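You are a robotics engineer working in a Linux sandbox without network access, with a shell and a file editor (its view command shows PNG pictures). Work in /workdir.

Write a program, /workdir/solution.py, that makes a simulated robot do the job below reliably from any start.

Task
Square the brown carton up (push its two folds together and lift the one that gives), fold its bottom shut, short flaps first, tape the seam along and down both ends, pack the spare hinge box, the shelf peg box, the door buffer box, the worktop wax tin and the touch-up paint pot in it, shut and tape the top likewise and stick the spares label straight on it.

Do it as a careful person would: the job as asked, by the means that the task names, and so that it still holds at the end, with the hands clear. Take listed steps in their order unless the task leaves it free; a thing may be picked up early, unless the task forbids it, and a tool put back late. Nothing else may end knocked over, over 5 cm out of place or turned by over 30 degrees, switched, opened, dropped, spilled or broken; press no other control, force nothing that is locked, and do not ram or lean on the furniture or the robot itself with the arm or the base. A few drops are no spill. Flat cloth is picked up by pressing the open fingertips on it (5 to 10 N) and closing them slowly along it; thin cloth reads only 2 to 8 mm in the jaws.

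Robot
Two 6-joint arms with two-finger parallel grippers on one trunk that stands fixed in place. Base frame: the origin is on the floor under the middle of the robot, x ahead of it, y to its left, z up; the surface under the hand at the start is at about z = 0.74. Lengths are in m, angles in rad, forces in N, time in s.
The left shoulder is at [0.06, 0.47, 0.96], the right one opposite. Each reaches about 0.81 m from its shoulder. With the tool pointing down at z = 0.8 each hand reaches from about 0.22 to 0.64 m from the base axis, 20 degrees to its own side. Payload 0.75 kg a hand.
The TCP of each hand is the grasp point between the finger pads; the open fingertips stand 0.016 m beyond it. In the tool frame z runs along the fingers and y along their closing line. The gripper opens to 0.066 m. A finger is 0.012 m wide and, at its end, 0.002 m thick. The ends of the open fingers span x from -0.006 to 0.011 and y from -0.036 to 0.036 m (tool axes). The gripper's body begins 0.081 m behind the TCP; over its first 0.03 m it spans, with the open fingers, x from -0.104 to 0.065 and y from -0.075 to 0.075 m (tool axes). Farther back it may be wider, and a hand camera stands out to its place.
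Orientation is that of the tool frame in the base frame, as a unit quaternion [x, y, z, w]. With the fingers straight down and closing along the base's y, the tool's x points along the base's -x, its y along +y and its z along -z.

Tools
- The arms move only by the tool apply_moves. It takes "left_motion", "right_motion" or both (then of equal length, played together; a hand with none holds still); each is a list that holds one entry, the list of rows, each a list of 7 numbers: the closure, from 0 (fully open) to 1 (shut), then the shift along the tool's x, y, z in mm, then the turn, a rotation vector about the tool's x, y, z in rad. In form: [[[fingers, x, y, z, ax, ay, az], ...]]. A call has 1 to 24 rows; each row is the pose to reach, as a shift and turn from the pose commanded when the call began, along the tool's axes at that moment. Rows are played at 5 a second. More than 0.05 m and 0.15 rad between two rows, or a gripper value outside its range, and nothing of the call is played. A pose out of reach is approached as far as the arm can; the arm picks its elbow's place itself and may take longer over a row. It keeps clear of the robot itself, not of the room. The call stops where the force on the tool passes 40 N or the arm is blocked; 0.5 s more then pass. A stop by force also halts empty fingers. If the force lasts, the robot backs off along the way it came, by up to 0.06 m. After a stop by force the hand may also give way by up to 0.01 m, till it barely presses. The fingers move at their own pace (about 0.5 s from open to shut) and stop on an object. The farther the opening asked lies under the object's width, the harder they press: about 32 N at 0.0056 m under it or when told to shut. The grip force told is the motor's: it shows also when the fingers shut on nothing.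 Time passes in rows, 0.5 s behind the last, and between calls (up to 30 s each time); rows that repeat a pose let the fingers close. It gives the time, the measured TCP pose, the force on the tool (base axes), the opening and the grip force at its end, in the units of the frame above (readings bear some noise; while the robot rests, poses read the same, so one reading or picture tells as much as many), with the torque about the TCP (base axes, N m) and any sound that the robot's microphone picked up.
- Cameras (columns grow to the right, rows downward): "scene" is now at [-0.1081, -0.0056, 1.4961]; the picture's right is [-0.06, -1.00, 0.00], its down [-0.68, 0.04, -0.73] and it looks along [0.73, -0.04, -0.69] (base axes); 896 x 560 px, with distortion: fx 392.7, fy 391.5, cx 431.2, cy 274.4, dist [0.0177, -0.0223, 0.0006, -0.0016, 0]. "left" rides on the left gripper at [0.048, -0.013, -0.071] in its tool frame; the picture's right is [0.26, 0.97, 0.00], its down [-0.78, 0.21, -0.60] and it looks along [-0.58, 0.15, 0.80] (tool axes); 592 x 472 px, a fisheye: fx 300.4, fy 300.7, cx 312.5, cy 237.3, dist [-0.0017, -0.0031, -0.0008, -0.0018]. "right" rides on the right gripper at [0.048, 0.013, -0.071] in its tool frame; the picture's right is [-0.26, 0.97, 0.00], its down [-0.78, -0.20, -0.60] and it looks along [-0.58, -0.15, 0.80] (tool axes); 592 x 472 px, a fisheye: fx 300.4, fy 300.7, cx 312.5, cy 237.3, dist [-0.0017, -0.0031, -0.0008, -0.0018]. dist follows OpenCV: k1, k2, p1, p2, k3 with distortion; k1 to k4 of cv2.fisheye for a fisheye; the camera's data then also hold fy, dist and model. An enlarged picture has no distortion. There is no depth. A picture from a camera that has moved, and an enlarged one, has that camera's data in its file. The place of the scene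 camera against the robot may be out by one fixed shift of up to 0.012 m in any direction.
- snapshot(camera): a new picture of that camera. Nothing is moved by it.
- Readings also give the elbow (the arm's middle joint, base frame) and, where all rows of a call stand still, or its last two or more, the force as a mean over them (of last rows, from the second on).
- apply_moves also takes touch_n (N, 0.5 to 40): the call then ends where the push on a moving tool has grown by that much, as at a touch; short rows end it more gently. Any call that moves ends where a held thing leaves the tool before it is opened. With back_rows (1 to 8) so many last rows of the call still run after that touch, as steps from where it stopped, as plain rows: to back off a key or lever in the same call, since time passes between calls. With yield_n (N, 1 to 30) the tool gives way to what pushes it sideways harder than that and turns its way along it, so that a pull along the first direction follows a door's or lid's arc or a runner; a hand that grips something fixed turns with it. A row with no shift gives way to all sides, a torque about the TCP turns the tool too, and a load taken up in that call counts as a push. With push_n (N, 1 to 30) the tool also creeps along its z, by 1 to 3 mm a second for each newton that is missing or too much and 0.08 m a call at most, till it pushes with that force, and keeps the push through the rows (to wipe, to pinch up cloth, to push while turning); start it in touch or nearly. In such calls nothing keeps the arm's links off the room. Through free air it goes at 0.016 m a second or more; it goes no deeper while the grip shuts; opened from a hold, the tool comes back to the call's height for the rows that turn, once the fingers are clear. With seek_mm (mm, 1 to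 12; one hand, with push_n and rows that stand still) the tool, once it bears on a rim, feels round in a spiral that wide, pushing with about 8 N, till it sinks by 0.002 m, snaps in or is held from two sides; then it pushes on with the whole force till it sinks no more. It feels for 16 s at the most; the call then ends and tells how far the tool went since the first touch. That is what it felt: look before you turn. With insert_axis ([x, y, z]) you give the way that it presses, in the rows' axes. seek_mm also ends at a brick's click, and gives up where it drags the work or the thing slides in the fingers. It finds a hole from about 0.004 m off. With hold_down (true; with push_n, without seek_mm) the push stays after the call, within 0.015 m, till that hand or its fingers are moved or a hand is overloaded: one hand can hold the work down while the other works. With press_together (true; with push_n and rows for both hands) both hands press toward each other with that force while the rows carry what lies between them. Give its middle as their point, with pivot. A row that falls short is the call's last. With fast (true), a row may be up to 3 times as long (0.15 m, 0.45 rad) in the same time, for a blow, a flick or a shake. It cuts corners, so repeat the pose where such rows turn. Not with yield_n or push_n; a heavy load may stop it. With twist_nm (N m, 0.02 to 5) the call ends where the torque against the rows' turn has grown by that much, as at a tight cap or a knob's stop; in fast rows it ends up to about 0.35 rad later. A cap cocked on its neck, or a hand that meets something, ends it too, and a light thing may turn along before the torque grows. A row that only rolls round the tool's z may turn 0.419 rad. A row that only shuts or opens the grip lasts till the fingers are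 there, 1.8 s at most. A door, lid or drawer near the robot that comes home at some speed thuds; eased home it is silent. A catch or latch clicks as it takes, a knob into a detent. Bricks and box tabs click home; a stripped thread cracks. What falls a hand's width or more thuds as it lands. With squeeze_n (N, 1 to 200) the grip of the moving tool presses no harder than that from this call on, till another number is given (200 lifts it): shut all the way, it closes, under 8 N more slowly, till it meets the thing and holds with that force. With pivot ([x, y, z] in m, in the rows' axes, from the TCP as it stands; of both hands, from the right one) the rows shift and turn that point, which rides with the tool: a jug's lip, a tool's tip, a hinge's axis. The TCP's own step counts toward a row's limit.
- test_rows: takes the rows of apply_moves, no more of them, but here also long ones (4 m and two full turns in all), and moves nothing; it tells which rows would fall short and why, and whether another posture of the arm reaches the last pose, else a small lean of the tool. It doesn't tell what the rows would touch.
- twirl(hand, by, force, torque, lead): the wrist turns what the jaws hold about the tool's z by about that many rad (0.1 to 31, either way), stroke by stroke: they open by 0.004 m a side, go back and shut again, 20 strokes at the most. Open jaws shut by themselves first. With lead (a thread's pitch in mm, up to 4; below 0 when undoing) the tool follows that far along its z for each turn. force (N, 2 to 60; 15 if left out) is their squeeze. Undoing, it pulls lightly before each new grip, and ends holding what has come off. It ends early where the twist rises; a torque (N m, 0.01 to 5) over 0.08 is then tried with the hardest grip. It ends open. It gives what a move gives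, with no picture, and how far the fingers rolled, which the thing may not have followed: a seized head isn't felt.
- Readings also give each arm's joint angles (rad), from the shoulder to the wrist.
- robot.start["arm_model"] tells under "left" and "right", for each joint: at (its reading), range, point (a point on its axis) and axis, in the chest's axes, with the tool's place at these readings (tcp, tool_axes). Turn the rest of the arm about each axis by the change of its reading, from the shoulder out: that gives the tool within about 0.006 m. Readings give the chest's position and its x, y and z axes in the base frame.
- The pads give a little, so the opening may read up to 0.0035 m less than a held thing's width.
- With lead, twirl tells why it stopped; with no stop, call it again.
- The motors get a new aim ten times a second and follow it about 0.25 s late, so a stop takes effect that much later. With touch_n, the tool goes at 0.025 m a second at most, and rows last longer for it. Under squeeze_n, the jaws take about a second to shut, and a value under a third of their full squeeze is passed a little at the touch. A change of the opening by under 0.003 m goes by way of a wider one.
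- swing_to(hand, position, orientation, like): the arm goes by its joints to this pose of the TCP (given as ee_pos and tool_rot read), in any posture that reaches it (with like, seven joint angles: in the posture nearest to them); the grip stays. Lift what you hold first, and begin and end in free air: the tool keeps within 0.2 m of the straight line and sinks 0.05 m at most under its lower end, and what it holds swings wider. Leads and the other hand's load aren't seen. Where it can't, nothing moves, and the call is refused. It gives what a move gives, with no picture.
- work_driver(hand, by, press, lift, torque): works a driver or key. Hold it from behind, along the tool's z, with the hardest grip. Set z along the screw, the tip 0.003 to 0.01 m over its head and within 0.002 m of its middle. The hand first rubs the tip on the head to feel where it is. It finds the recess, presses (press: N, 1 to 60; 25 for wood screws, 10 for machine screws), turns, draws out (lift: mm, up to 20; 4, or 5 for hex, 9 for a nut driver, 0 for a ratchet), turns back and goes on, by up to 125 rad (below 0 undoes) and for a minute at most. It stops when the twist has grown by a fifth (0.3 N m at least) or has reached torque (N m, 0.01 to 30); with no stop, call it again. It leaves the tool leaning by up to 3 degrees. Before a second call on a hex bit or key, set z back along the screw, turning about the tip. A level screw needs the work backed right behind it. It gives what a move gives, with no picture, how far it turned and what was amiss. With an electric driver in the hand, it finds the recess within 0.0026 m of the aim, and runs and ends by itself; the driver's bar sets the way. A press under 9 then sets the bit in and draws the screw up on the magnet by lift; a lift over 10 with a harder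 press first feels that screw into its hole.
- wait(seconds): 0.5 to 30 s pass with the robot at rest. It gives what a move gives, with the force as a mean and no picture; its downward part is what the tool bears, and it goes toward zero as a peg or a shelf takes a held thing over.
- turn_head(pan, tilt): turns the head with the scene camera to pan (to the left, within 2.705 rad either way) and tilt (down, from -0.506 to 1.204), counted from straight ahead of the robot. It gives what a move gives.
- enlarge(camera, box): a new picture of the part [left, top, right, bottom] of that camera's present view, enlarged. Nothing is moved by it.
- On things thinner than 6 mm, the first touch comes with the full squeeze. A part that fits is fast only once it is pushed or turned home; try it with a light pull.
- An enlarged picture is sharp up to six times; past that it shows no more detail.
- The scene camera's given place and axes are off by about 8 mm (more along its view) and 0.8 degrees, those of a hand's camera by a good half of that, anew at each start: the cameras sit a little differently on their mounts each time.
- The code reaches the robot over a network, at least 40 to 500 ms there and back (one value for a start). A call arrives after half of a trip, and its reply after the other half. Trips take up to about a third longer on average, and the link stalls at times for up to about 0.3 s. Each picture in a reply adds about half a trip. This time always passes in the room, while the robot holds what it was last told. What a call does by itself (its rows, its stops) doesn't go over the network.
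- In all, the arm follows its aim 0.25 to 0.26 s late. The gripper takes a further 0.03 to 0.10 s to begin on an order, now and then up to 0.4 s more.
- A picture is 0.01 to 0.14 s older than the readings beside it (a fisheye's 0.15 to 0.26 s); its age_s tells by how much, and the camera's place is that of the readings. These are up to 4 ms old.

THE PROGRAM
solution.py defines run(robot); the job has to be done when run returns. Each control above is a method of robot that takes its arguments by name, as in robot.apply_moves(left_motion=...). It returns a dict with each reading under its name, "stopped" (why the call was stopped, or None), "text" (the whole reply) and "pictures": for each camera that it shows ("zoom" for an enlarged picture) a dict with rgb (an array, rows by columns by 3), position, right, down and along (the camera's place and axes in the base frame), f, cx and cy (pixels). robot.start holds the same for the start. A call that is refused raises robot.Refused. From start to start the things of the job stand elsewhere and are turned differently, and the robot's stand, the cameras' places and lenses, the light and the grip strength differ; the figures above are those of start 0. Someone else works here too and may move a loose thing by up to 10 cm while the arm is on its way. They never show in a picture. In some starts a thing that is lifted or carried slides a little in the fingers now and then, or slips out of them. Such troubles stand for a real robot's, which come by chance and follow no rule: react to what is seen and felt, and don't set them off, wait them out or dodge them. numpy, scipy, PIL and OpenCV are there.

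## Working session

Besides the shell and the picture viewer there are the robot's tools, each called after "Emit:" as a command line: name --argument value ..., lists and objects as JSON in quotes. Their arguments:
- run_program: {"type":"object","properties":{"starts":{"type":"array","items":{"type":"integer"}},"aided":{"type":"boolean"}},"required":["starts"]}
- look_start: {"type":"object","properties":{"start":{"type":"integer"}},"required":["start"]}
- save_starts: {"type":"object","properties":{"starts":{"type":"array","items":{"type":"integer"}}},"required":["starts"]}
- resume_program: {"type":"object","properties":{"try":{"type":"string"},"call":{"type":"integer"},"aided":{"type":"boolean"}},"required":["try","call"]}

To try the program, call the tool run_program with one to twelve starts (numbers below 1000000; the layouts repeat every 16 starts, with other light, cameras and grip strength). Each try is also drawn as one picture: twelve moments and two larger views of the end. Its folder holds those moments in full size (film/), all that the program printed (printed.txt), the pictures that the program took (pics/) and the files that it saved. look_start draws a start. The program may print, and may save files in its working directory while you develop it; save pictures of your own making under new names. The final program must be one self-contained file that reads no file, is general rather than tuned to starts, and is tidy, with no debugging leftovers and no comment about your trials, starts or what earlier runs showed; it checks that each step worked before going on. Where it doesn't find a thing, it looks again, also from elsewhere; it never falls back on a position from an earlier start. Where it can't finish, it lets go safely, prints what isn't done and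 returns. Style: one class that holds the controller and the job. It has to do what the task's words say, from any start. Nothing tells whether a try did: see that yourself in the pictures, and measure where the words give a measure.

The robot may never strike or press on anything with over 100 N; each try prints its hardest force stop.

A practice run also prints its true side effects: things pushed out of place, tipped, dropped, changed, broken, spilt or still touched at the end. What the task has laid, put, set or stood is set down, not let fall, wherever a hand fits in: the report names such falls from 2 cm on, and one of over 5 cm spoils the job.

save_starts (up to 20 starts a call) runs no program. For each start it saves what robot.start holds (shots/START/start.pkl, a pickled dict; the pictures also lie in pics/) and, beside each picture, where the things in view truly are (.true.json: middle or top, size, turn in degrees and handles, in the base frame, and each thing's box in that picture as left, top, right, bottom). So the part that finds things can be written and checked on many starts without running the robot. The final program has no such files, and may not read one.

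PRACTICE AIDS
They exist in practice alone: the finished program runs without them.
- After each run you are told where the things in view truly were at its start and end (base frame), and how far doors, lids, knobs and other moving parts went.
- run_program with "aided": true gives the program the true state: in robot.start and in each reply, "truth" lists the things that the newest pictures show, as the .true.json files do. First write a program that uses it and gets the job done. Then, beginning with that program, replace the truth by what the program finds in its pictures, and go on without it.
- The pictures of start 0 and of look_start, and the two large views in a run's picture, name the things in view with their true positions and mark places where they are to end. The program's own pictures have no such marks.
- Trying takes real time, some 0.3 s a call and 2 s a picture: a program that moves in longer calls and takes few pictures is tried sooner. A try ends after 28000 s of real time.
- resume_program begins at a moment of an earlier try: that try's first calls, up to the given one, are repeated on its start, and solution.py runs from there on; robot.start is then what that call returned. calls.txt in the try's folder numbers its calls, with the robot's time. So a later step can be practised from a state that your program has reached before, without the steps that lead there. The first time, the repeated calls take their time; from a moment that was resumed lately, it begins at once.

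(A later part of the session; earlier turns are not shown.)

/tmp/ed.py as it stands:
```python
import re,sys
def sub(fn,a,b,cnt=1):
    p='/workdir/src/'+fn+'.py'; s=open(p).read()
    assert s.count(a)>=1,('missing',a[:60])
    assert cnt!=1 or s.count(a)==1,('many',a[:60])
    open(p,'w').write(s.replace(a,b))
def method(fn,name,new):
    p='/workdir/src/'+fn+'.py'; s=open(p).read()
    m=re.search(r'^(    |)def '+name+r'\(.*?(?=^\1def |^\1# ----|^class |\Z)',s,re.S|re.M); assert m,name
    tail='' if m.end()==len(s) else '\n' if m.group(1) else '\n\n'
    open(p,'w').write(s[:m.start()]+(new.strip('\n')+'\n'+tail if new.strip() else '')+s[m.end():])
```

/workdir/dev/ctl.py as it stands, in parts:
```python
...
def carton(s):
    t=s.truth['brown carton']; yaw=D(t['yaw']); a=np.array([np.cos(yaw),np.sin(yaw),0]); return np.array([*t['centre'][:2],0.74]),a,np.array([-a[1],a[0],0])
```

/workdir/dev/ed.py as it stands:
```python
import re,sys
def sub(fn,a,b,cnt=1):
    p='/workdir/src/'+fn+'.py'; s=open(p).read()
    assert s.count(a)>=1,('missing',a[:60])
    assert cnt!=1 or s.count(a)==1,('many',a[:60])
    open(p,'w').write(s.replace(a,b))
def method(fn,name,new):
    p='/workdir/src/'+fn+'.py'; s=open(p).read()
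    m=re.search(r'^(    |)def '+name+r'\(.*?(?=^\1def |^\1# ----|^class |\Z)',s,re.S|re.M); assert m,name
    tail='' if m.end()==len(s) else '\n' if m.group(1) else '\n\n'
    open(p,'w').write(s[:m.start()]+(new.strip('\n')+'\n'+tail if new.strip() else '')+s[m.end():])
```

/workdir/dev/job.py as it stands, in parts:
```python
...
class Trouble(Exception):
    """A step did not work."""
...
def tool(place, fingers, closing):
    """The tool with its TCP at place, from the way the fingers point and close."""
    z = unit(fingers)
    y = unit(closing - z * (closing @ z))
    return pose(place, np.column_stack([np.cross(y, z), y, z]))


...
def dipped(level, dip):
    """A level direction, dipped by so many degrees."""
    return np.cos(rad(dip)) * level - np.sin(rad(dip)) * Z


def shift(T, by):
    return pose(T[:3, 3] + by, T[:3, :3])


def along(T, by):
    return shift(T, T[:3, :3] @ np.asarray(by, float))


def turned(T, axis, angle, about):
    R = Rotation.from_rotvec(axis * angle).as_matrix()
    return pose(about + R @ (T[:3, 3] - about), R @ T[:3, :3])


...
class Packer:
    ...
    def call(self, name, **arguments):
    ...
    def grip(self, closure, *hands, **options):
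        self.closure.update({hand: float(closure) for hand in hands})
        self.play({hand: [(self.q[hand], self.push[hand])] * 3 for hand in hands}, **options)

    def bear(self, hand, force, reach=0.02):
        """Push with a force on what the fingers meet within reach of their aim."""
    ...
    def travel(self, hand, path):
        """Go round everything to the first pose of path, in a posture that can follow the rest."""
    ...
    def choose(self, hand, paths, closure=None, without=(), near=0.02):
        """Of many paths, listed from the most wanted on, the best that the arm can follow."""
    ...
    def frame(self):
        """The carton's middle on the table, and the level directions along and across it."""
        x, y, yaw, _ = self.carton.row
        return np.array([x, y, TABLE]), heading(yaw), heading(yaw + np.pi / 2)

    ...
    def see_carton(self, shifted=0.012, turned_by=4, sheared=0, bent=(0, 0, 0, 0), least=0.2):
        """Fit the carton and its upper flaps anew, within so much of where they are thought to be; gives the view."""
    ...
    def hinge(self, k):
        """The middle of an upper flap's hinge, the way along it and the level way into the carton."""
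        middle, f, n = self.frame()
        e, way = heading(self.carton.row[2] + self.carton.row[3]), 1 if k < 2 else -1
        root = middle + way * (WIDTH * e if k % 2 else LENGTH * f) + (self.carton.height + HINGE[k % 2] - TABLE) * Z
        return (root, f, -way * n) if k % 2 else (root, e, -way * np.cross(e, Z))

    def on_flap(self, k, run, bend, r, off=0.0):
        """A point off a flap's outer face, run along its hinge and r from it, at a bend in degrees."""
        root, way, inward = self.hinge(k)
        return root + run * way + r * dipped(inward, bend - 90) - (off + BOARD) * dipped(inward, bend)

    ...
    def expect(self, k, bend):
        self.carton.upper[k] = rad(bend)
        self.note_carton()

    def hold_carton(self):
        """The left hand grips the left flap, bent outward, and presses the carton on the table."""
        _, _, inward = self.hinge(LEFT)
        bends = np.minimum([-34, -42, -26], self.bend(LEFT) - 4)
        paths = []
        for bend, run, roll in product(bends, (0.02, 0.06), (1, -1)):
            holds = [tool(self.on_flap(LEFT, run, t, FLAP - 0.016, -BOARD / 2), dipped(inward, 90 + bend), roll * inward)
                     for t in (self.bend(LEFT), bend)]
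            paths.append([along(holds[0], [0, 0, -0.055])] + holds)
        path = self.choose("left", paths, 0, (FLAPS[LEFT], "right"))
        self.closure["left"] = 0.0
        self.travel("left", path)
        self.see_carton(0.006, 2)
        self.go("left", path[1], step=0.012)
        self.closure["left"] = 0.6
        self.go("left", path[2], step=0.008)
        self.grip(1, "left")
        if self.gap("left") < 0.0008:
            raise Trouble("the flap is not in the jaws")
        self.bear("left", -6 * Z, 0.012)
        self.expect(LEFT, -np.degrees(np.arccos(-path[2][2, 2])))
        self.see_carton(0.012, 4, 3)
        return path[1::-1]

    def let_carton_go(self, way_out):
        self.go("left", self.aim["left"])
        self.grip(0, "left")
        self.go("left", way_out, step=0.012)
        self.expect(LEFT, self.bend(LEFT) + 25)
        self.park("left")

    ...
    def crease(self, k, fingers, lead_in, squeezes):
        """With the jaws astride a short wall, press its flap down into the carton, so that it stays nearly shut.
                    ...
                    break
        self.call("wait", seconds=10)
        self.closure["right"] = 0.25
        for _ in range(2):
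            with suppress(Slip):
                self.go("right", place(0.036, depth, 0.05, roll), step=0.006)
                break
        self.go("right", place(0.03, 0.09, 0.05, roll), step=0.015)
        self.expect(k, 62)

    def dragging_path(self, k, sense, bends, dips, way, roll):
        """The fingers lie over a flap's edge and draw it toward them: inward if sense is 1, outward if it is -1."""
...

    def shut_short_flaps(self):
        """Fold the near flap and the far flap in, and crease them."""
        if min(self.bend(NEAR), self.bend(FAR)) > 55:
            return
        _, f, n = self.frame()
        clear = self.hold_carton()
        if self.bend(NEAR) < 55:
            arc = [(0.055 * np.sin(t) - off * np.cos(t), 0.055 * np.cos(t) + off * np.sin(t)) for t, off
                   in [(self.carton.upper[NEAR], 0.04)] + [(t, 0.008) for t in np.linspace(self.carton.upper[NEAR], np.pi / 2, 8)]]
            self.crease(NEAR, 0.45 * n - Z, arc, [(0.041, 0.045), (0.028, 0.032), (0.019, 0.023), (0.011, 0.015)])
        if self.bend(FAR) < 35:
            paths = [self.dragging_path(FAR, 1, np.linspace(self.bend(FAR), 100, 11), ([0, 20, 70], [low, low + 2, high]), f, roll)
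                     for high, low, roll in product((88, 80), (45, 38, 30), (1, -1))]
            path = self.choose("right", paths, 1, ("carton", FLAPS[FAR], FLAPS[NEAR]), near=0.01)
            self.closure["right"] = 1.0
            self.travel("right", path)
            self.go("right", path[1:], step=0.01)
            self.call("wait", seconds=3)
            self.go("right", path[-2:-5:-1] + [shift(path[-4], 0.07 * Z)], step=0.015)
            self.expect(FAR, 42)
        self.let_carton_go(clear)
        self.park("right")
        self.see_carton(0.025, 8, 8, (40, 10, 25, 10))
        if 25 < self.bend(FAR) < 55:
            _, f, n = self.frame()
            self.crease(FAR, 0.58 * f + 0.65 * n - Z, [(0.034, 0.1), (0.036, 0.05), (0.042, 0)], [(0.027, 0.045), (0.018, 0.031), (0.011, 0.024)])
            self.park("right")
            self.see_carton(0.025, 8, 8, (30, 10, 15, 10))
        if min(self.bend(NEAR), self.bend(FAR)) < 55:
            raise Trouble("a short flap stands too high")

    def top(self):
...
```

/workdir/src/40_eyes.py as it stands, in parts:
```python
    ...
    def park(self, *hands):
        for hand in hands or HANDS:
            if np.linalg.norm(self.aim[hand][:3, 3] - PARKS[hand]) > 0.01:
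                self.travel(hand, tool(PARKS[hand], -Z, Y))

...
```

Emit:
resume_program --try "091_start13" --call 297 --aided true

```text
start 13: the program ran to its end; ended at 664 s after 14 calls; force stops 0; side effects: spares carton front bottom is still touched; picture: runs/092_start13/film.png
truly, at the start (base frame, m): brown carton middle [0.487, -0.142, 0.742], turned -112.0 degrees; spare hinge box middle [0.392, 0.192, 0.757], turned 100.0 degrees; brown carton inside top [0.445, -0.126, 0.828], turned -112.0 degrees; shelf peg box middle [0.338, 0.027, 0.753], turned -52.0 degrees; door buffer box middle [0.494, 0.179, 0.755], turned -62.0 degrees; worktop wax tin middle [0.37, 0.286, 0.753], turned -118.0 degrees; touch-up paint pot middle [0.48, 0.069, 0.765], turned -167.0 degrees; spares label middle [0.609, 0.121, 0.815], turned -94.0 degrees; brown carton left bottom flap middle [0.416, -0.076, 0.749], turned to 0.0 degrees (shut 90.0, open 0.0); brown carton front bottom flap middle [0.399, -0.107, 0.742], turned to 0.0 degrees (shut 90.0, open 0.0); brown carton back bottom flap middle [0.337, -0.265, 0.752], turned to 0.0 degrees (shut 90.0, open 0.0); brown carton left wall middle [0.499, -0.109, 0.749], turned to 2.0 degrees (shut 90.0, open 0.0); label feeder middle [0.635, 0.119, 0.777], turned -94.0 degrees; brown carton back wall middle [0.424, -0.3, 0.752], turned to 178.0 degrees (shut 90.0, open 0.0); brown carton left top flap middle [0.583, -0.143, 0.749], turned to 0.0 degrees (shut 90.0, open 0.0); brown carton front top flap middle [0.574, -0.177, 0.742], turned to 0.0 degrees (shut 90.0, open 0.0)
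truly, at the end (base frame, m): brown carton middle [0.358, -0.085, 0.863], turned -136.0 degrees; spare hinge box middle [0.392, 0.192, 0.757], turned 100.0 degrees; brown carton inside top [0.398, -0.126, 0.942], turned -136.0 degrees; shelf peg box middle [0.46, 0.38, 0.753], turned -134.0 degrees; door buffer box middle [0.494, 0.179, 0.755], turned -62.0 degrees; worktop wax tin middle [0.37, 0.286, 0.753], turned -118.0 degrees; touch-up paint pot middle [0.561, 0.278, 0.765], turned -169.0 degrees; spares label middle [0.609, 0.121, 0.815], turned -94.0 degrees; brown carton front bottom flap middle [0.326, -0.053, 0.945], turned to -3.7 degrees (shut 90.0, open 0.0); brown carton left bottom flap middle [0.463, -0.033, 0.983], turned to -0.4 degrees (shut 90.0, open 0.0); brown carton left wall middle [0.492, -0.062, 0.903], turned to 83.4 degrees (shut 90.0, open 0.0); brown carton right bottom flap middle [0.289, -0.203, 0.981], turned to 1.4 degrees (shut 90.0, open 0.0); brown carton back bottom flap middle [0.421, -0.179, 1.025], turned to -0.6 degrees (shut 90.0, open 0.0); brown carton front top flap middle [0.389, -0.116, 0.779], turned to 0.3 degrees (shut 90.0, open 0.0); brown carton right wall middle [0.317, -0.232, 0.901], turned to 83.4 degrees (shut 90.0, open 0.0); brown carton back wall middle [0.451, -0.209, 0.941], turned to 96.6 degrees (shut 90.0, open 0.0)
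truly, parts that move: brown carton left bottom flap turns from 90 (shut) to 0 (open) degrees: 0 at the start, -2 to 1.7 on the way, -0.4 at the end; brown carton front bottom flap turns from 90 (shut) to 0 (open) degrees: 0 at the start, -6.1 to 0.3 on the way, -3.7 at the end; brown carton back bottom flap turns from 90 (shut) to 0 (open) degrees: 0 at the start, -0.7 to 0 on the way, -0.6 at the end; brown carton left wall turns from 90 (shut) to 0 (open) degrees: 2 at the start, 2 to 117.9 on the way, 83.4 at the end; brown carton back wall turns from 90 (shut) to 0 (open) degrees: 178 at the start, 48.8 to 178 on the way, 96.6 at the end; brown carton left top flap turns from 90 (shut) to 0 (open) degrees: 0 at the start, 0 to 0 on the way, 0 at the end; brown carton front top flap turns from 90 (shut) to 0 (open) degrees: 0 at the start, 0 to 1.7 on the way, 0.3 at the end; brown carton right bottom flap turns from 90 (shut) to 0 (open) degrees: 0.1 at the start, 0.1 to 3.2 on the way, 1.4 at the end
[299] C 0.398 -0.144 42 87 f0.28 e-0,-1,-0 w85.2 t90 |-2/-0 0/-0 0/1 -2/-1
302 go2:10 e-0,-1,-0 w85.2 t90 [-0 -0 1 -1] l[0,-1,1]F[-1,4,0]
304 go2:10 e8,-11,-0 w85.2 t82 [-0 -0 1 -1] l[2,0,-1]F[2,-3,0]
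306 hold_c:1428 e-15,13,-2 w83.4 t65 [-0 -6 1 -1] l[0,1,-4]F[2,-2,0]
308 go2:10 e-13,7,-2 w83.4 t65 [-0 -6 1 -1] l[-1,5,-11]F[1,-2,0]
310 go2:10 e-14,9,-2 w83.4 t63 [-0 -4 1 -1] l[-2,4,-12]F[1,0,2]
TROUBLE shut_short_flaps the left hand does not meet the carton where it should [('shut_short_flaps', 1524), ('hold_carton', 1431), ('bear', 717)]
[310]  | l [ 0.333 -0.032  0.959] e[ -1.7   4.4 -11.9] 1.8d F[1. 0. 2.] g2.6 | r [ 0.26  -0.659  1.106] e[-0.3  1.1  6.1] 1.0d F[ 0. -0. -1.] g0.0
```

```bash
cd /workdir; python3 dev/mont.py last 302-311 3 480
```

```text
Traceback (most recent call last):
  File "/workdir/dev/mont.py", line 18, in <module>
    h=max(i.height for i in ims); W=Image.new('RGB',(w*min(cols,len(ims)),h*((len(ims)+cols-1)//cols)))
ValueError: max() iterable argument is empty
```

View /workdir/tmp/m.png

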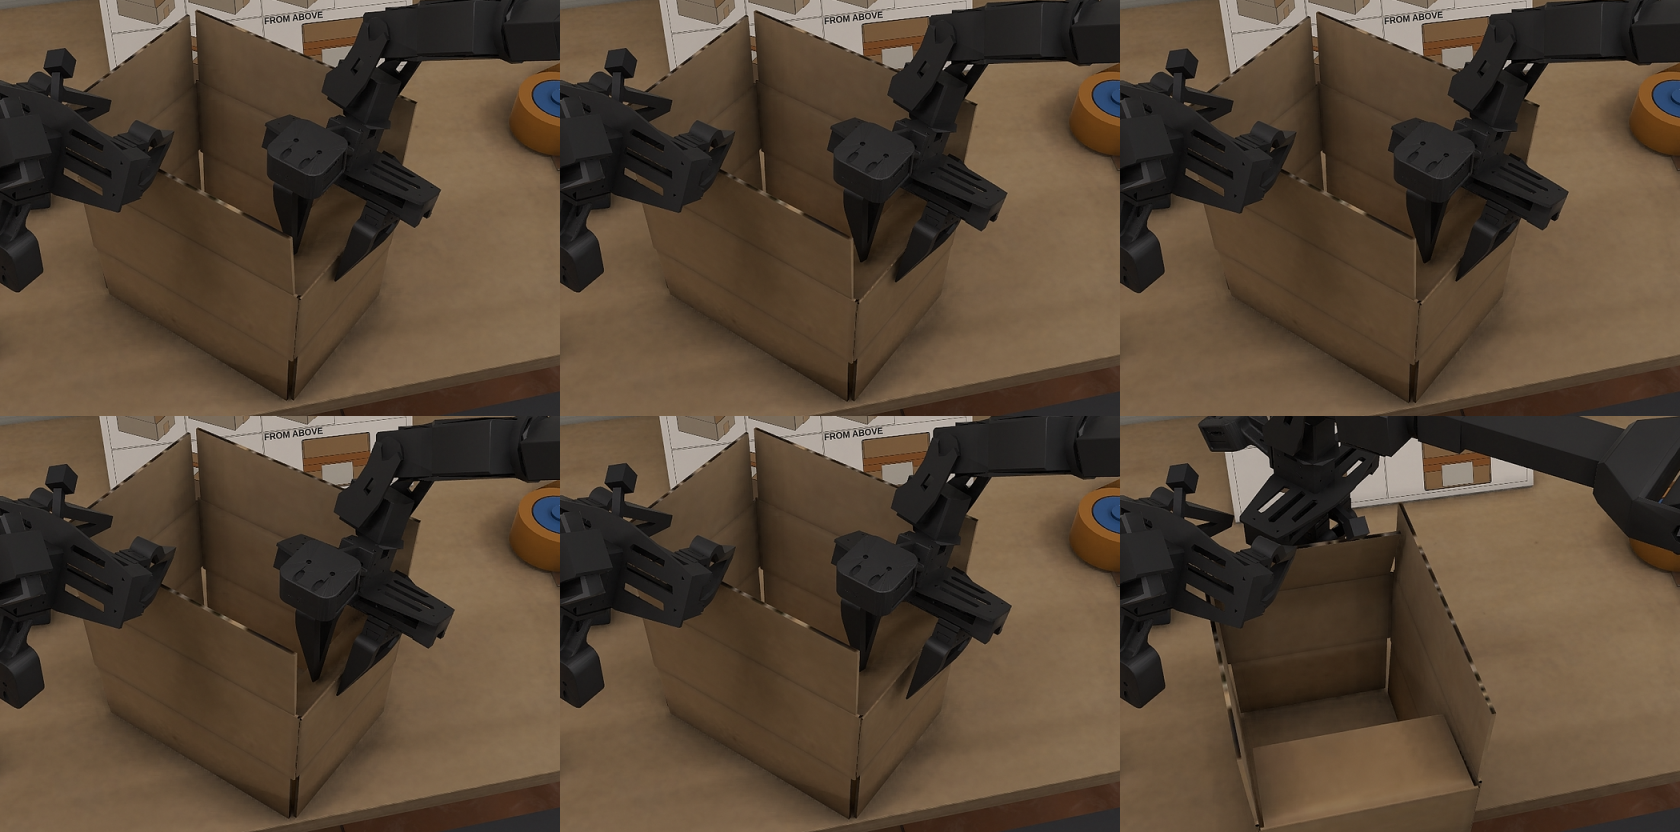

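```bash
cd /workdir; cat > /tmp/e.py <<'EOF'
import sys; sys.path.insert(0,'/workdir/dev')
from ed import *
method('70_flaps','hold_carton','''
    def hold_carton(self):
        """The left hand keeps the carton in place by the left flap: on its edge if it stands up, else gripping it."""
        _, f, inward = self.hinge(LEFT)
        upright = self.bend(LEFT) > -20
        if upright:
            edge = self.on_flap(LEFT, 0.05, self.bend(LEFT), FLAP, -BOARD / 2)
            holds = [tool(edge + 0.004 * inward + 0.01 * Z, dipped(inward, dip), roll * f) for dip, roll in ((11, 1), (19, -1))]
            paths = [[shift(T, 0.04 * Z), T] for T in holds]
        else:
            holds = [tool(self.on_flap(LEFT, 0, bend, FLAP - 0.016, -BOARD / 2), dipped(inward, 90 + bend), roll * inward)
                     for bend, roll in product((self.bend(LEFT) - 8, self.bend(LEFT) - 16), (1, -1))]
            paths = [[along(T, [0, 0, -0.055]), T] for T in holds]
        path = self.choose("left", paths, 0, (FLAPS[LEFT], "right"))
        self.closure["left"] = 0.0
        self.travel("left", path)
        self.see_carton(0.006, 2)
        self.go("left", path[1], step=0.008)
        if upright:
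            self.bear("left", -10 * Z, 0.012)
        else:
            self.grip(1, "left")
            if self.gap("left") < 0.0008:
                raise Trouble("the flap is not in the jaws")
        return path[0]
''')
method('70_flaps','let_carton_go','''
    def let_carton_go(self, clear):
        self.grip(0, "left")
        self.go("left", clear, step=0.01)
        self.park()
''')
method('70_flaps','shut_short_flaps','''
    def shut_short_flaps(self):
        """Fold the near flap and the far flap in, and crease them."""
        if self.bend(NEAR) < 55:
            clear, (_, f, n) = self.hold_carton(), self.frame()
            arc = [(0.055 * np.sin(t) - off * np.cos(t), 0.055 * np.cos(t) + off * np.sin(t)) for t, off
                   in [(self.carton.upper[NEAR], 0.04)] + [(t, 0.008) for t in np.linspace(self.carton.upper[NEAR], np.pi / 2, 8)]]
            self.crease(NEAR, 0.45 * n - Z, arc, [(0.041, 0.045), (0.028, 0.032), (0.019, 0.023)])
            self.let_carton_go(clear)
            self.see_carton(0.025, 8, 8, (10, 10, 35, 10))
        if self.bend(FAR) < 25:
            clear, (_, f, n) = self.hold_carton(), self.frame()
            paths = [self.dragging_path(FAR, 1, np.linspace(self.bend(FAR), 100, 11), ([0, 20, 70], [low, low + 2, high]), f, roll)
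                     for high, low, roll in product((88, 80), (45, 38, 30), (1, -1))]
            path = self.choose("right", paths, 1, ("carton", FLAPS[FAR], FLAPS[NEAR]), near=0.01)
            self.closure["right"] = 1.0
            self.travel("right", path)
            self.go("right", path[1:], step=0.01)
            self.call("wait", seconds=3)
            self.go("right", path[-2:-5:-1] + [shift(path[-4], 0.07 * Z)], step=0.015)
            self.expect(FAR, 42)
            self.let_carton_go(clear)
            self.see_carton(0.025, 8, 8, (40, 10, 10, 10))
        if 25 <= self.bend(FAR) < 55:
            _, f, n = self.frame()
            self.crease(FAR, 0.58 * f + 0.65 * n - Z, [(0.034, 0.1), (0.036, 0.05), (0.042, 0)], [(0.027, 0.045), (0.018, 0.031), (0.011, 0.024)])
            self.park("right")
            self.see_carton(0.025, 8, 8, (35, 10, 10, 10))
        if min(self.bend(NEAR), self.bend(FAR)) < 55:
            raise Trouble("a short flap stands too high")
''')
sub('70_flaps','self.expect(k, 62)','self.expect(k, 75)')
EOF
python3 /tmp/e.py; ls runs/092*/pics | head -20; sed -n '/def park/,/def face/p' src/40_eyes.py
```

```text
349_zoom.json
349_zoom.png
352_zoom.json
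352_zoom.png
354_scene.json
354_scene.png
355_zoom.json
355_zoom.png
357_zoom.json
357_zoom.png
359_zoom.json
359_zoom.png
361_zoom.json
361_zoom.png
363_zoom.json
363_zoom.png
364_zoom.json
364_zoom.png
    def park(self, *hands):
        for hand in hands or HANDS:
            if np.linalg.norm(self.aim[hand][:3, 3] - PARKS[hand]) > 0.01:
                self.travel(hand, tool(PARKS[hand], -Z, Y))

    def face_table(self):
```

Emit:
resume_program --try "091_start13" --call 297 --aided true

```text
start 13: the program ran to its end; ended at 676 s after 23 calls; force stops 1, the hardest at 42 N; side effects: spares carton right bottom is still touched; spares carton front bottom is still touched; picture: runs/093_start13/film.png
truly, at the start (base frame, m): brown carton middle [0.487, -0.142, 0.742], turned -112.0 degrees; spare hinge box middle [0.392, 0.192, 0.757], turned 100.0 degrees; brown carton inside top [0.445, -0.126, 0.828], turned -112.0 degrees; shelf peg box middle [0.338, 0.027, 0.753], turned -52.0 degrees; door buffer box middle [0.494, 0.179, 0.755], turned -62.0 degrees; worktop wax tin middle [0.37, 0.286, 0.753], turned -118.0 degrees; touch-up paint pot middle [0.48, 0.069, 0.765], turned -167.0 degrees; spares label middle [0.609, 0.121, 0.815], turned -94.0 degrees; brown carton left bottom flap middle [0.416, -0.076, 0.749], turned to 0.0 degrees (shut 90.0, open 0.0); brown carton front bottom flap middle [0.399, -0.107, 0.742], turned to 0.0 degrees (shut 90.0, open 0.0); brown carton back bottom flap middle [0.337, -0.265, 0.752], turned to 0.0 degrees (shut 90.0, open 0.0); brown carton left wall middle [0.499, -0.109, 0.749], turned to 2.0 degrees (shut 90.0, open 0.0); label feeder middle [0.635, 0.119, 0.777], turned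 -94.0 degrees; brown carton back wall middle [0.424, -0.3, 0.752], turned to 178.0 degrees (shut 90.0, open 0.0); brown carton left top flap middle [0.583, -0.143, 0.749], turned to 0.0 degrees (shut 90.0, open 0.0); brown carton front top flap middle [0.574, -0.177, 0.742], turned to 0.0 degrees (shut 90.0, open 0.0)
truly, at the end (base frame, m): brown carton middle [0.373, -0.042, 0.876], turned -135.0 degrees; spare hinge box middle [0.392, 0.192, 0.757], turned 100.0 degrees; brown carton inside top [0.434, -0.102, 0.923], turned -135.0 degrees; shelf peg box middle [0.46, 0.38, 0.753], turned -134.0 degrees; door buffer box middle [0.494, 0.179, 0.755], turned -62.0 degrees; worktop wax tin middle [0.37, 0.286, 0.753], turned -118.0 degrees; touch-up paint pot middle [0.561, 0.278, 0.765], turned -169.0 degrees; spares label middle [0.609, 0.121, 0.815], turned -94.0 degrees; brown carton front bottom flap middle [0.371, -0.039, 0.97], turned to -2.0 degrees (shut 90.0, open 0.0); brown carton right bottom flap middle [0.367, -0.163, 0.966], turned to 18.6 degrees (shut 90.0, open 0.0); brown carton right wall middle [0.361, -0.176, 0.878], turned to 101.7 degrees (shut 90.0, open 0.0); brown carton left bottom flap middle [0.53, -0.001, 0.968], turned to -0.4 degrees (shut 90.0, open 0.0); brown carton back bottom flap middle [0.518, -0.136, 0.974], turned to -0.6 degrees (shut 90.0, open 0.0); brown carton right top flap middle [0.362, -0.177, 0.788], turned to 0.0 degrees (shut 90.0, open 0.0); brown carton left wall middle [0.531, -0.002, 0.878], turned to 101.7 degrees (shut 90.0, open 0.0); brown carton back wall middle [0.519, -0.137, 0.88], turned to 78.3 degrees (shut 90.0, open 0.0)
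truly, parts that move: brown carton left bottom flap turns from 90 (shut) to 0 (open) degrees: 0 at the start, -0.4 to 0 on the way, -0.4 at the end; brown carton front bottom flap turns from 90 (shut) to 0 (open) degrees: 0 at the start, -7 to 0.1 on the way, -2 at the end; brown carton back bottom flap turns from 90 (shut) to 0 (open) degrees: 0 at the start, -0.6 to 0 on the way, -0.6 at the end; brown carton left wall turns from 90 (shut) to 0 (open) degrees: 2 at the start, 2 to 107.2 on the way, 101.7 at the end; brown carton back wall turns from 90 (shut) to 0 (open) degrees: 178 at the start, 72.8 to 178 on the way, 78.3 at the end; brown carton left top flap turns from 90 (shut) to 0 (open) degrees: 0 at the start, 0 to 0 on the way, 0 at the end; brown carton front top flap turns from 90 (shut) to 0 (open) degrees: 0 at the start, 0 to 0.4 on the way, 0.4 at the end; brown carton right bottom flap turns from 90 (shut) to 0 (open) degrees: 1.4 at the start, 1.3 to 36.7 on the way, 18.6 at the end
[301] C 0.398 -0.144 42 87 f0.30 e-0,-1,-0 w85.2 t90 |-2/-0 0/-0 0/1 -2/-1
304 go2:10 e-0,-1,-0 w85.2 t90 [-0 0 1 -1] l[-1,-2,4]F[0,0,2]
306 go2:10 e-0,-1,-0 w85.2 t90 [-0 -0 1 -1] l[-3,-1,4]F[1,-1,15]
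308 go2:10 e1,-2,-0 w85.2 t89 [-0 -0 1 -1] l[-5,-1,-1]F[0,1,8]
311 go2:9 e-1,-0,-1 w100.1 t90 [-0 -2 8 -1] l[-4,0,-1]F[1,1,7] r[-2,-2,-3]F[-3,-3,0]
313 go2:9 e-5,3,-3 w107.2 t90 [-0 -4 18 -1] l[-2,1,-1]F[-1,2,6] r[-2,-2,1]F[-5,-5,4]
315 go2:9 e-15,-5,-2 w104.8 t90 [-0 -6 29 -1] l[5,6,-1]F[0,4,6] r[-2,0,9]F[-6,-10,14]
317 go2:9 e-26,-20,-3 w102.4 t90 [-0 -7 37 -1] l[8,8,-1]F[2,3,6] r[-3,0,9]F[-7,-10,19]
319 go2:9 e-29,-34,-3 w101.7 t89 [-0 -2 19 -1] l[8,8,-1]F[-1,-1,3] r[-2,2,30]F[0,-1,0]
TROUBLE shut_short_flaps a move fell short: stopped in row 4 (right hand): the force on the tool passed its limit at 42 N (the readings are from after the stop); the commanded pose is now the measured one [('shut_short_flaps', 1524), ('crease', 1489), ('go2', 9)]
[319]  | l [ 0.395 -0.039  1.023] e[ 8.5  8.1 -1.2] 1.4d F[-1. -1.  3.] g66.0 | r [ 0.303 -0.182  0.944] e[0. 0. 0.] 0.0d F[ 0. -1. -0.] g61.8 // stopped in row 4 (right hand): the force on the tool passed its limit at 42 N (the readings are from after the stop); the commanded pose is now the measured one
```

```bash
cd /workdir; python3 dev/mont.py last -7 3 480
```

```text
/workdir/runs/093_start13 7 (1440, 903)
```

View /workdir/tmp/m.png

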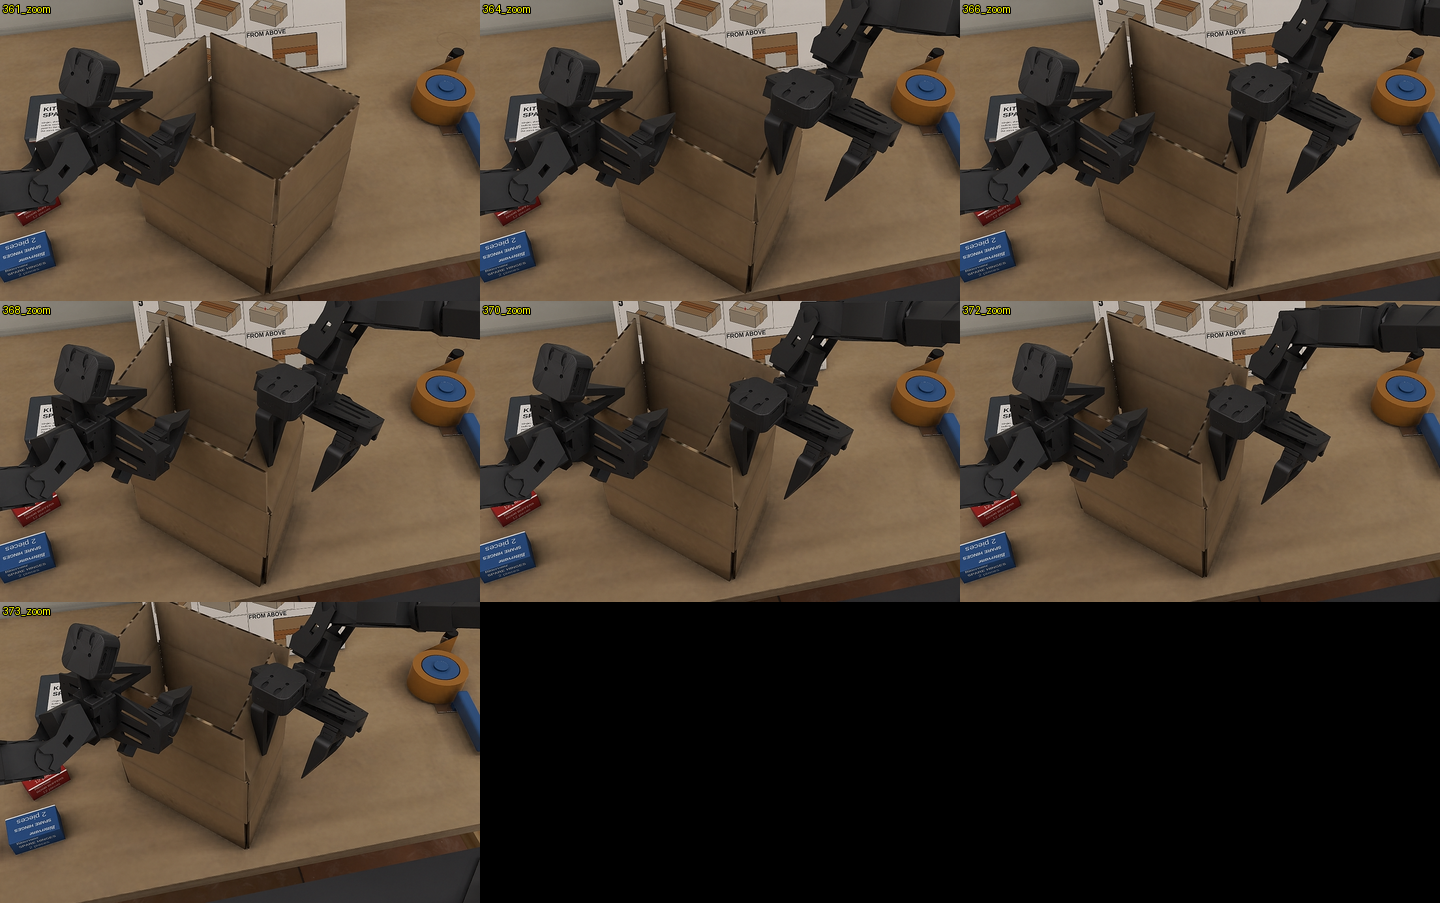

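```bash
cd /workdir; cat > /tmp/e.py <<'EOF'
import sys; sys.path.insert(0,'/workdir/dev')
from ed import *
method('70_flaps','hold_carton','''
    def hold_carton(self, k=LEFT):
        """The left hand keeps the carton in place: it bears on the edge of a flap, or grips the left one if that is spread."""
        spread = self.bend(LEFT) < -20
        k = LEFT if spread else k
        _, _, inward = self.hinge(k)
        if spread:
            holds = [tool(self.on_flap(k, 0, bend, FLAP - 0.016, -BOARD / 2), dipped(inward, 90 + bend), roll * inward)
                     for bend, roll in product((self.bend(k) - 8, self.bend(k) - 16), (1, -1))]
            paths = [[along(T, [0, 0, -0.055]), T] for T in holds]
        else:
            run, turns = (0.05, [0]) if k == LEFT else (0.025, [25, 35, 45, 55])
            edge = self.on_flap(k, run, self.bend(k), FLAP, -BOARD / 2)
            holds = [turned(tool(edge + 0.004 * inward + 0.01 * Z, dipped(inward, dip), roll * np.cross(Z, inward)), Z, rad(turn), edge)
                     for turn, (dip, roll) in product(turns, ((11, 1), (19, -1)))]
            paths = [[shift(T, 0.04 * Z), T] for T in holds]
        self.closure["left"] = 0.0 if k == LEFT else 1.0
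        path = self.choose("left", paths, None, (FLAPS[k], "right"), near=0.01)
        self.travel("left", path)
        self.see_carton(0.006, 2)
        self.go("left", path[1], step=0.008)
        if spread:
            self.grip(1, "left")
            if self.gap("left") < 0.0008:
                raise Trouble("the flap is not in the jaws")
        else:
            self.bear("left", -10 * Z, 0.012)
        return path[0]
''')
method('70_flaps','let_carton_go','''
    def let_carton_go(self, clear):
        if self.bend(LEFT) < -20:
            self.grip(0, "left")
        self.go("left", clear, step=0.01)
        self.park()
''')
sub('70_flaps','''            clear, (_, f, n) = self.hold_carton(), self.frame()
            arc = [(0.055 * np.sin(t) - off * np.cos(t), 0.055 * np.cos(t) + off * np.sin(t)) for t, off
                   in [(self.carton.upper[NEAR], 0.04)] + [(t, 0.008) for t in np.linspace(self.carton.upper[NEAR], np.pi / 2, 8)]]
            self.crease(NEAR, 0.45 * n - Z, arc,''','''            clear, (_, f, n) = self.hold_carton(FAR), self.frame()
            arc = [(0.066 * np.sin(t) - off * np.cos(t), 0.066 * np.cos(t) + off * np.sin(t)) for t, off
                   in [(self.carton.upper[NEAR], 0.04)] + [(t, 0.008) for t in np.linspace(self.carton.upper[NEAR], rad(75), 7)]]
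            self.crease(NEAR, 0.45 * n - Z, arc + [(0.055, 0.008)],''')
EOF
python3 /tmp/e.py
```

```text
(no output)
```

Emit:
resume_program --try "091_start13" --call 297 --aided true

```text
start 13: the program ran to its end; ended at 807 s after 99 calls; force stops 0; side effects: none; picture: runs/094_start13/film.png
truly, at the start (base frame, m): brown carton middle [0.487, -0.142, 0.742], turned -112.0 degrees; spare hinge box middle [0.392, 0.192, 0.757], turned 100.0 degrees; brown carton inside top [0.445, -0.126, 0.828], turned -112.0 degrees; shelf peg box middle [0.338, 0.027, 0.753], turned -52.0 degrees; door buffer box middle [0.494, 0.179, 0.755], turned -62.0 degrees; worktop wax tin middle [0.37, 0.286, 0.753], turned -118.0 degrees; touch-up paint pot middle [0.48, 0.069, 0.765], turned -167.0 degrees; spares label middle [0.609, 0.121, 0.815], turned -94.0 degrees; brown carton left bottom flap middle [0.416, -0.076, 0.749], turned to 0.0 degrees (shut 90.0, open 0.0); brown carton front bottom flap middle [0.399, -0.107, 0.742], turned to 0.0 degrees (shut 90.0, open 0.0); brown carton back bottom flap middle [0.337, -0.265, 0.752], turned to 0.0 degrees (shut 90.0, open 0.0); brown carton left wall middle [0.499, -0.109, 0.749], turned to 2.0 degrees (shut 90.0, open 0.0); label feeder middle [0.635, 0.119, 0.777], turned -94.0 degrees; brown carton back wall middle [0.424, -0.3, 0.752], turned to 178.0 degrees (shut 90.0, open 0.0); brown carton left top flap middle [0.583, -0.143, 0.749], turned to 0.0 degrees (shut 90.0, open 0.0); brown carton front top flap middle [0.574, -0.177, 0.742], turned to 0.0 degrees (shut 90.0, open 0.0)
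truly, at the end (base frame, m): brown carton middle [0.347, -0.063, 0.876], turned -142.0 degrees; spare hinge box middle [0.392, 0.192, 0.757], turned 100.0 degrees; brown carton inside top [0.401, -0.132, 0.921], turned -142.0 degrees; shelf peg box middle [0.46, 0.38, 0.753], turned -134.0 degrees; door buffer box middle [0.494, 0.179, 0.755], turned -62.0 degrees; worktop wax tin middle [0.37, 0.286, 0.753], turned -118.0 degrees; touch-up paint pot middle [0.561, 0.278, 0.765], turned -169.0 degrees; spares label middle [0.609, 0.121, 0.815], turned -94.0 degrees
truly, parts that move: brown carton left bottom flap turns from 90 (shut) to 0 (open) degrees: 0 at the start, -0.4 to 142.3 on the way, 99.2 at the end; brown carton front bottom flap turns from 90 (shut) to 0 (open) degrees: 0 at the start, -0.4 to 0 on the way, -0.3 at the end; brown carton back bottom flap turns from 90 (shut) to 0 (open) degrees: 0 at the start, -2 to 0 on the way, -1.3 at the end; brown carton left wall turns from 90 (shut) to 0 (open) degrees: 2 at the start, 2 to 87.7 on the way, 87.7 at the end; brown carton back wall turns from 90 (shut) to 0 (open) degrees: 178 at the start, 92.3 to 178 on the way, 92.3 at the end; brown carton left top flap turns from 90 (shut) to 0 (open) degrees: 0 at the start, 0 to 0 on the way, 0 at the end; brown carton front top flap turns from 90 (shut) to 0 (open) degrees: 0 at the start, 0 to 2.5 on the way, 1.3 at the end; brown carton right bottom flap turns from 90 (shut) to 0 (open) degrees: 1.4 at the start, 1.4 to 140.9 on the way, 85.2 at the end
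0 [-0 -0 118 -2] l[-2,-1,0]F[1,-2,7] r[-2,2,2]F[-1,0,5]
320 go2:10 e-1,-3,-0 w87.3 t90 [1 -0 124 -2] l[-2,-1,0]F[2,-1,7] r[0,3,2]F[4,4,2]
322 go2:10 e-4,-5,-0 w87.0 t90 [2 -0 133 -2] l[-2,-1,0]F[-2,1,1] r[2,4,3]F[0,0,2]
324 go2:10 e-2,-3,-0 w87.0 t90 [1 -0 133 -2] l[-2,-1,0]F[-2,1,0] r[1,2,3]F[1,2,2]
326 go2:10 e-3,-3,-0 w86.6 t90 [1 -0 141 -1] l[-2,-1,1]F[-1,0,0] r[2,2,6]F[3,3,0]
328 crease:1500 e-3,-2,-0 w86.4 t90 [1 -0 141 -1] l[-1,-1,1]F[0,1,0] r[2,1,6]F[1,2,-1]
330 go2:10 e-2,-1,-0 w87.4 t90 [1 -0 121 -1] l[-1,-1,1]F[0,0,0] r[3,2,7]F[-1,-1,1]
332 go2:10 e4,3,-1 w87.7 t90 [1 -0 96 -1] l[-1,-1,1]F[0,1,0] r[2,0,5]F[0,0,-1]
334 go2:10 e4,3,-1 w87.7 t90 [1 -0 96 -1] l[-3,-2,16]F[2,-1,-1] r[2,0,5]F[1,0,-1]
[339] C 0.395 -0.145 43 88 f0.34 e0,-0,-0 wNone t90 |-0/- -0/- 98/- -4/-
[343] C 0.395 -0.145 43 88 f0.33 e-0,-0,-0 w87.7 t90 |-0/1 -0/-0 98/96 -4/-1
345 go2:10 e-0,-0,-0 w87.7 t90 [1 -0 96 -1] l[-1,-1,4]F[0,0,4]
347 go2:10 e1,-1,-0 w87.7 t90 [1 -0 96 -1] l[-2,0,3]F[2,-2,15]
349 go2:10 e1,-1,-0 w87.7 t90 [1 -0 96 -1] l[-3,1,0]F[2,-1,8]
353 go2:10 e1,-1,-0 w87.7 t89 [1 -0 95 -1] l[-4,1,0]F[1,-1,7] r[5,-3,0]F[0,0,1]
355 go2:9 e2,-2,-0 w87.7 t90 [10 -0 95 -1] l[-4,1,0]F[0,-1,8] r[6,-3,6]F[4,3,4]
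357 go2:9 e2,-2,-0 w87.7 t90 [28 -0 95 -1] l[-4,1,0]F[0,-1,7] r[6,-2,5]F[0,-1,2]
359 go2:9 e2,-2,-0 w87.7 t90 [48 -0 95 -1] l[-4,1,0]F[0,-1,8] r[6,-1,6]F[1,0,3]
361 go2:9 e2,-2,-0 w87.7 t90 [67 -0 95 -1] l[-4,1,1]F[1,-1,8] r[6,-2,3]F[0,0,2]
363 go2:9 e2,-2,-0 w87.7 t90 [86 -0 95 -1] l[-4,1,1]F[1,-1,8] r[6,-2,2]F[5,3,5]
365 go2:9 e2,-2,-0 w87.7 t90 [94 -0 88 -1] l[-4,1,1]F[1,-1,8] r[5,-1,6]F[2,2,5]
367 shut_s:1539 e2,-2,-0 w87.7 t90 [95 -0 88 -1] l[-4,1,1]F[1,0,7] r[4,-1,4]F[2,2,4]
369 go2:10 e2,-2,-0 w87.7 t90 [54 -0 85 -1] l[-4,1,1]F[0,0,8] r[3,-5,0]F[-4,-4,-2]
371 go2:10 e2,-2,-0 w87.7 t90 [54 -0 85 -1] l[-1,-2,-2]F[0,1,-1] r[3,-4,0]F[-3,-3,-2]
[377] C 0.394 -0.144 43 87 f0.33 e1,-1,-0 wNone t90 |54/- 0/- 88/- -3/-
381 go2:10 e1,-1,-0 w87.7 t90 [126 -0 85 -1] r[2,2,8]F[0,0,6]
383 go2:10 e-10,-10,2 w87.7 t90 [127 -0 85 -1] r[5,0,8]F[-3,-3,5]
385 go2:10 e-7,-11,2 w87.7 t90 [136 -0 85 -1] r[8,-1,11]F[-3,-2,6]
387 go2:10 e-7,-11,3 w87.7 t90 [142 -0 85 -1] r[8,-2,12]F[-2,-4,8]
389 crease:1500 e-7,-12,3 w87.7 t90 [142 -0 85 -1] r[8,-1,13]F[0,-2,7]
391 go2:10 e-2,-8,3 w87.7 t90 [133 -0 85 -1] r[4,-2,-1]F[4,3,2]
393 go2:10 e-9,-15,5 w87.7 t90 [99 -0 85 -1] r[5,-4,-4]F[-2,0,-1]
[396] C 0.398 -0.134 38 87 f0.35 e0,-1,0 wNone t90 |98/- 0/- 88/- -3/-
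== shut_short_flaps [396]
```

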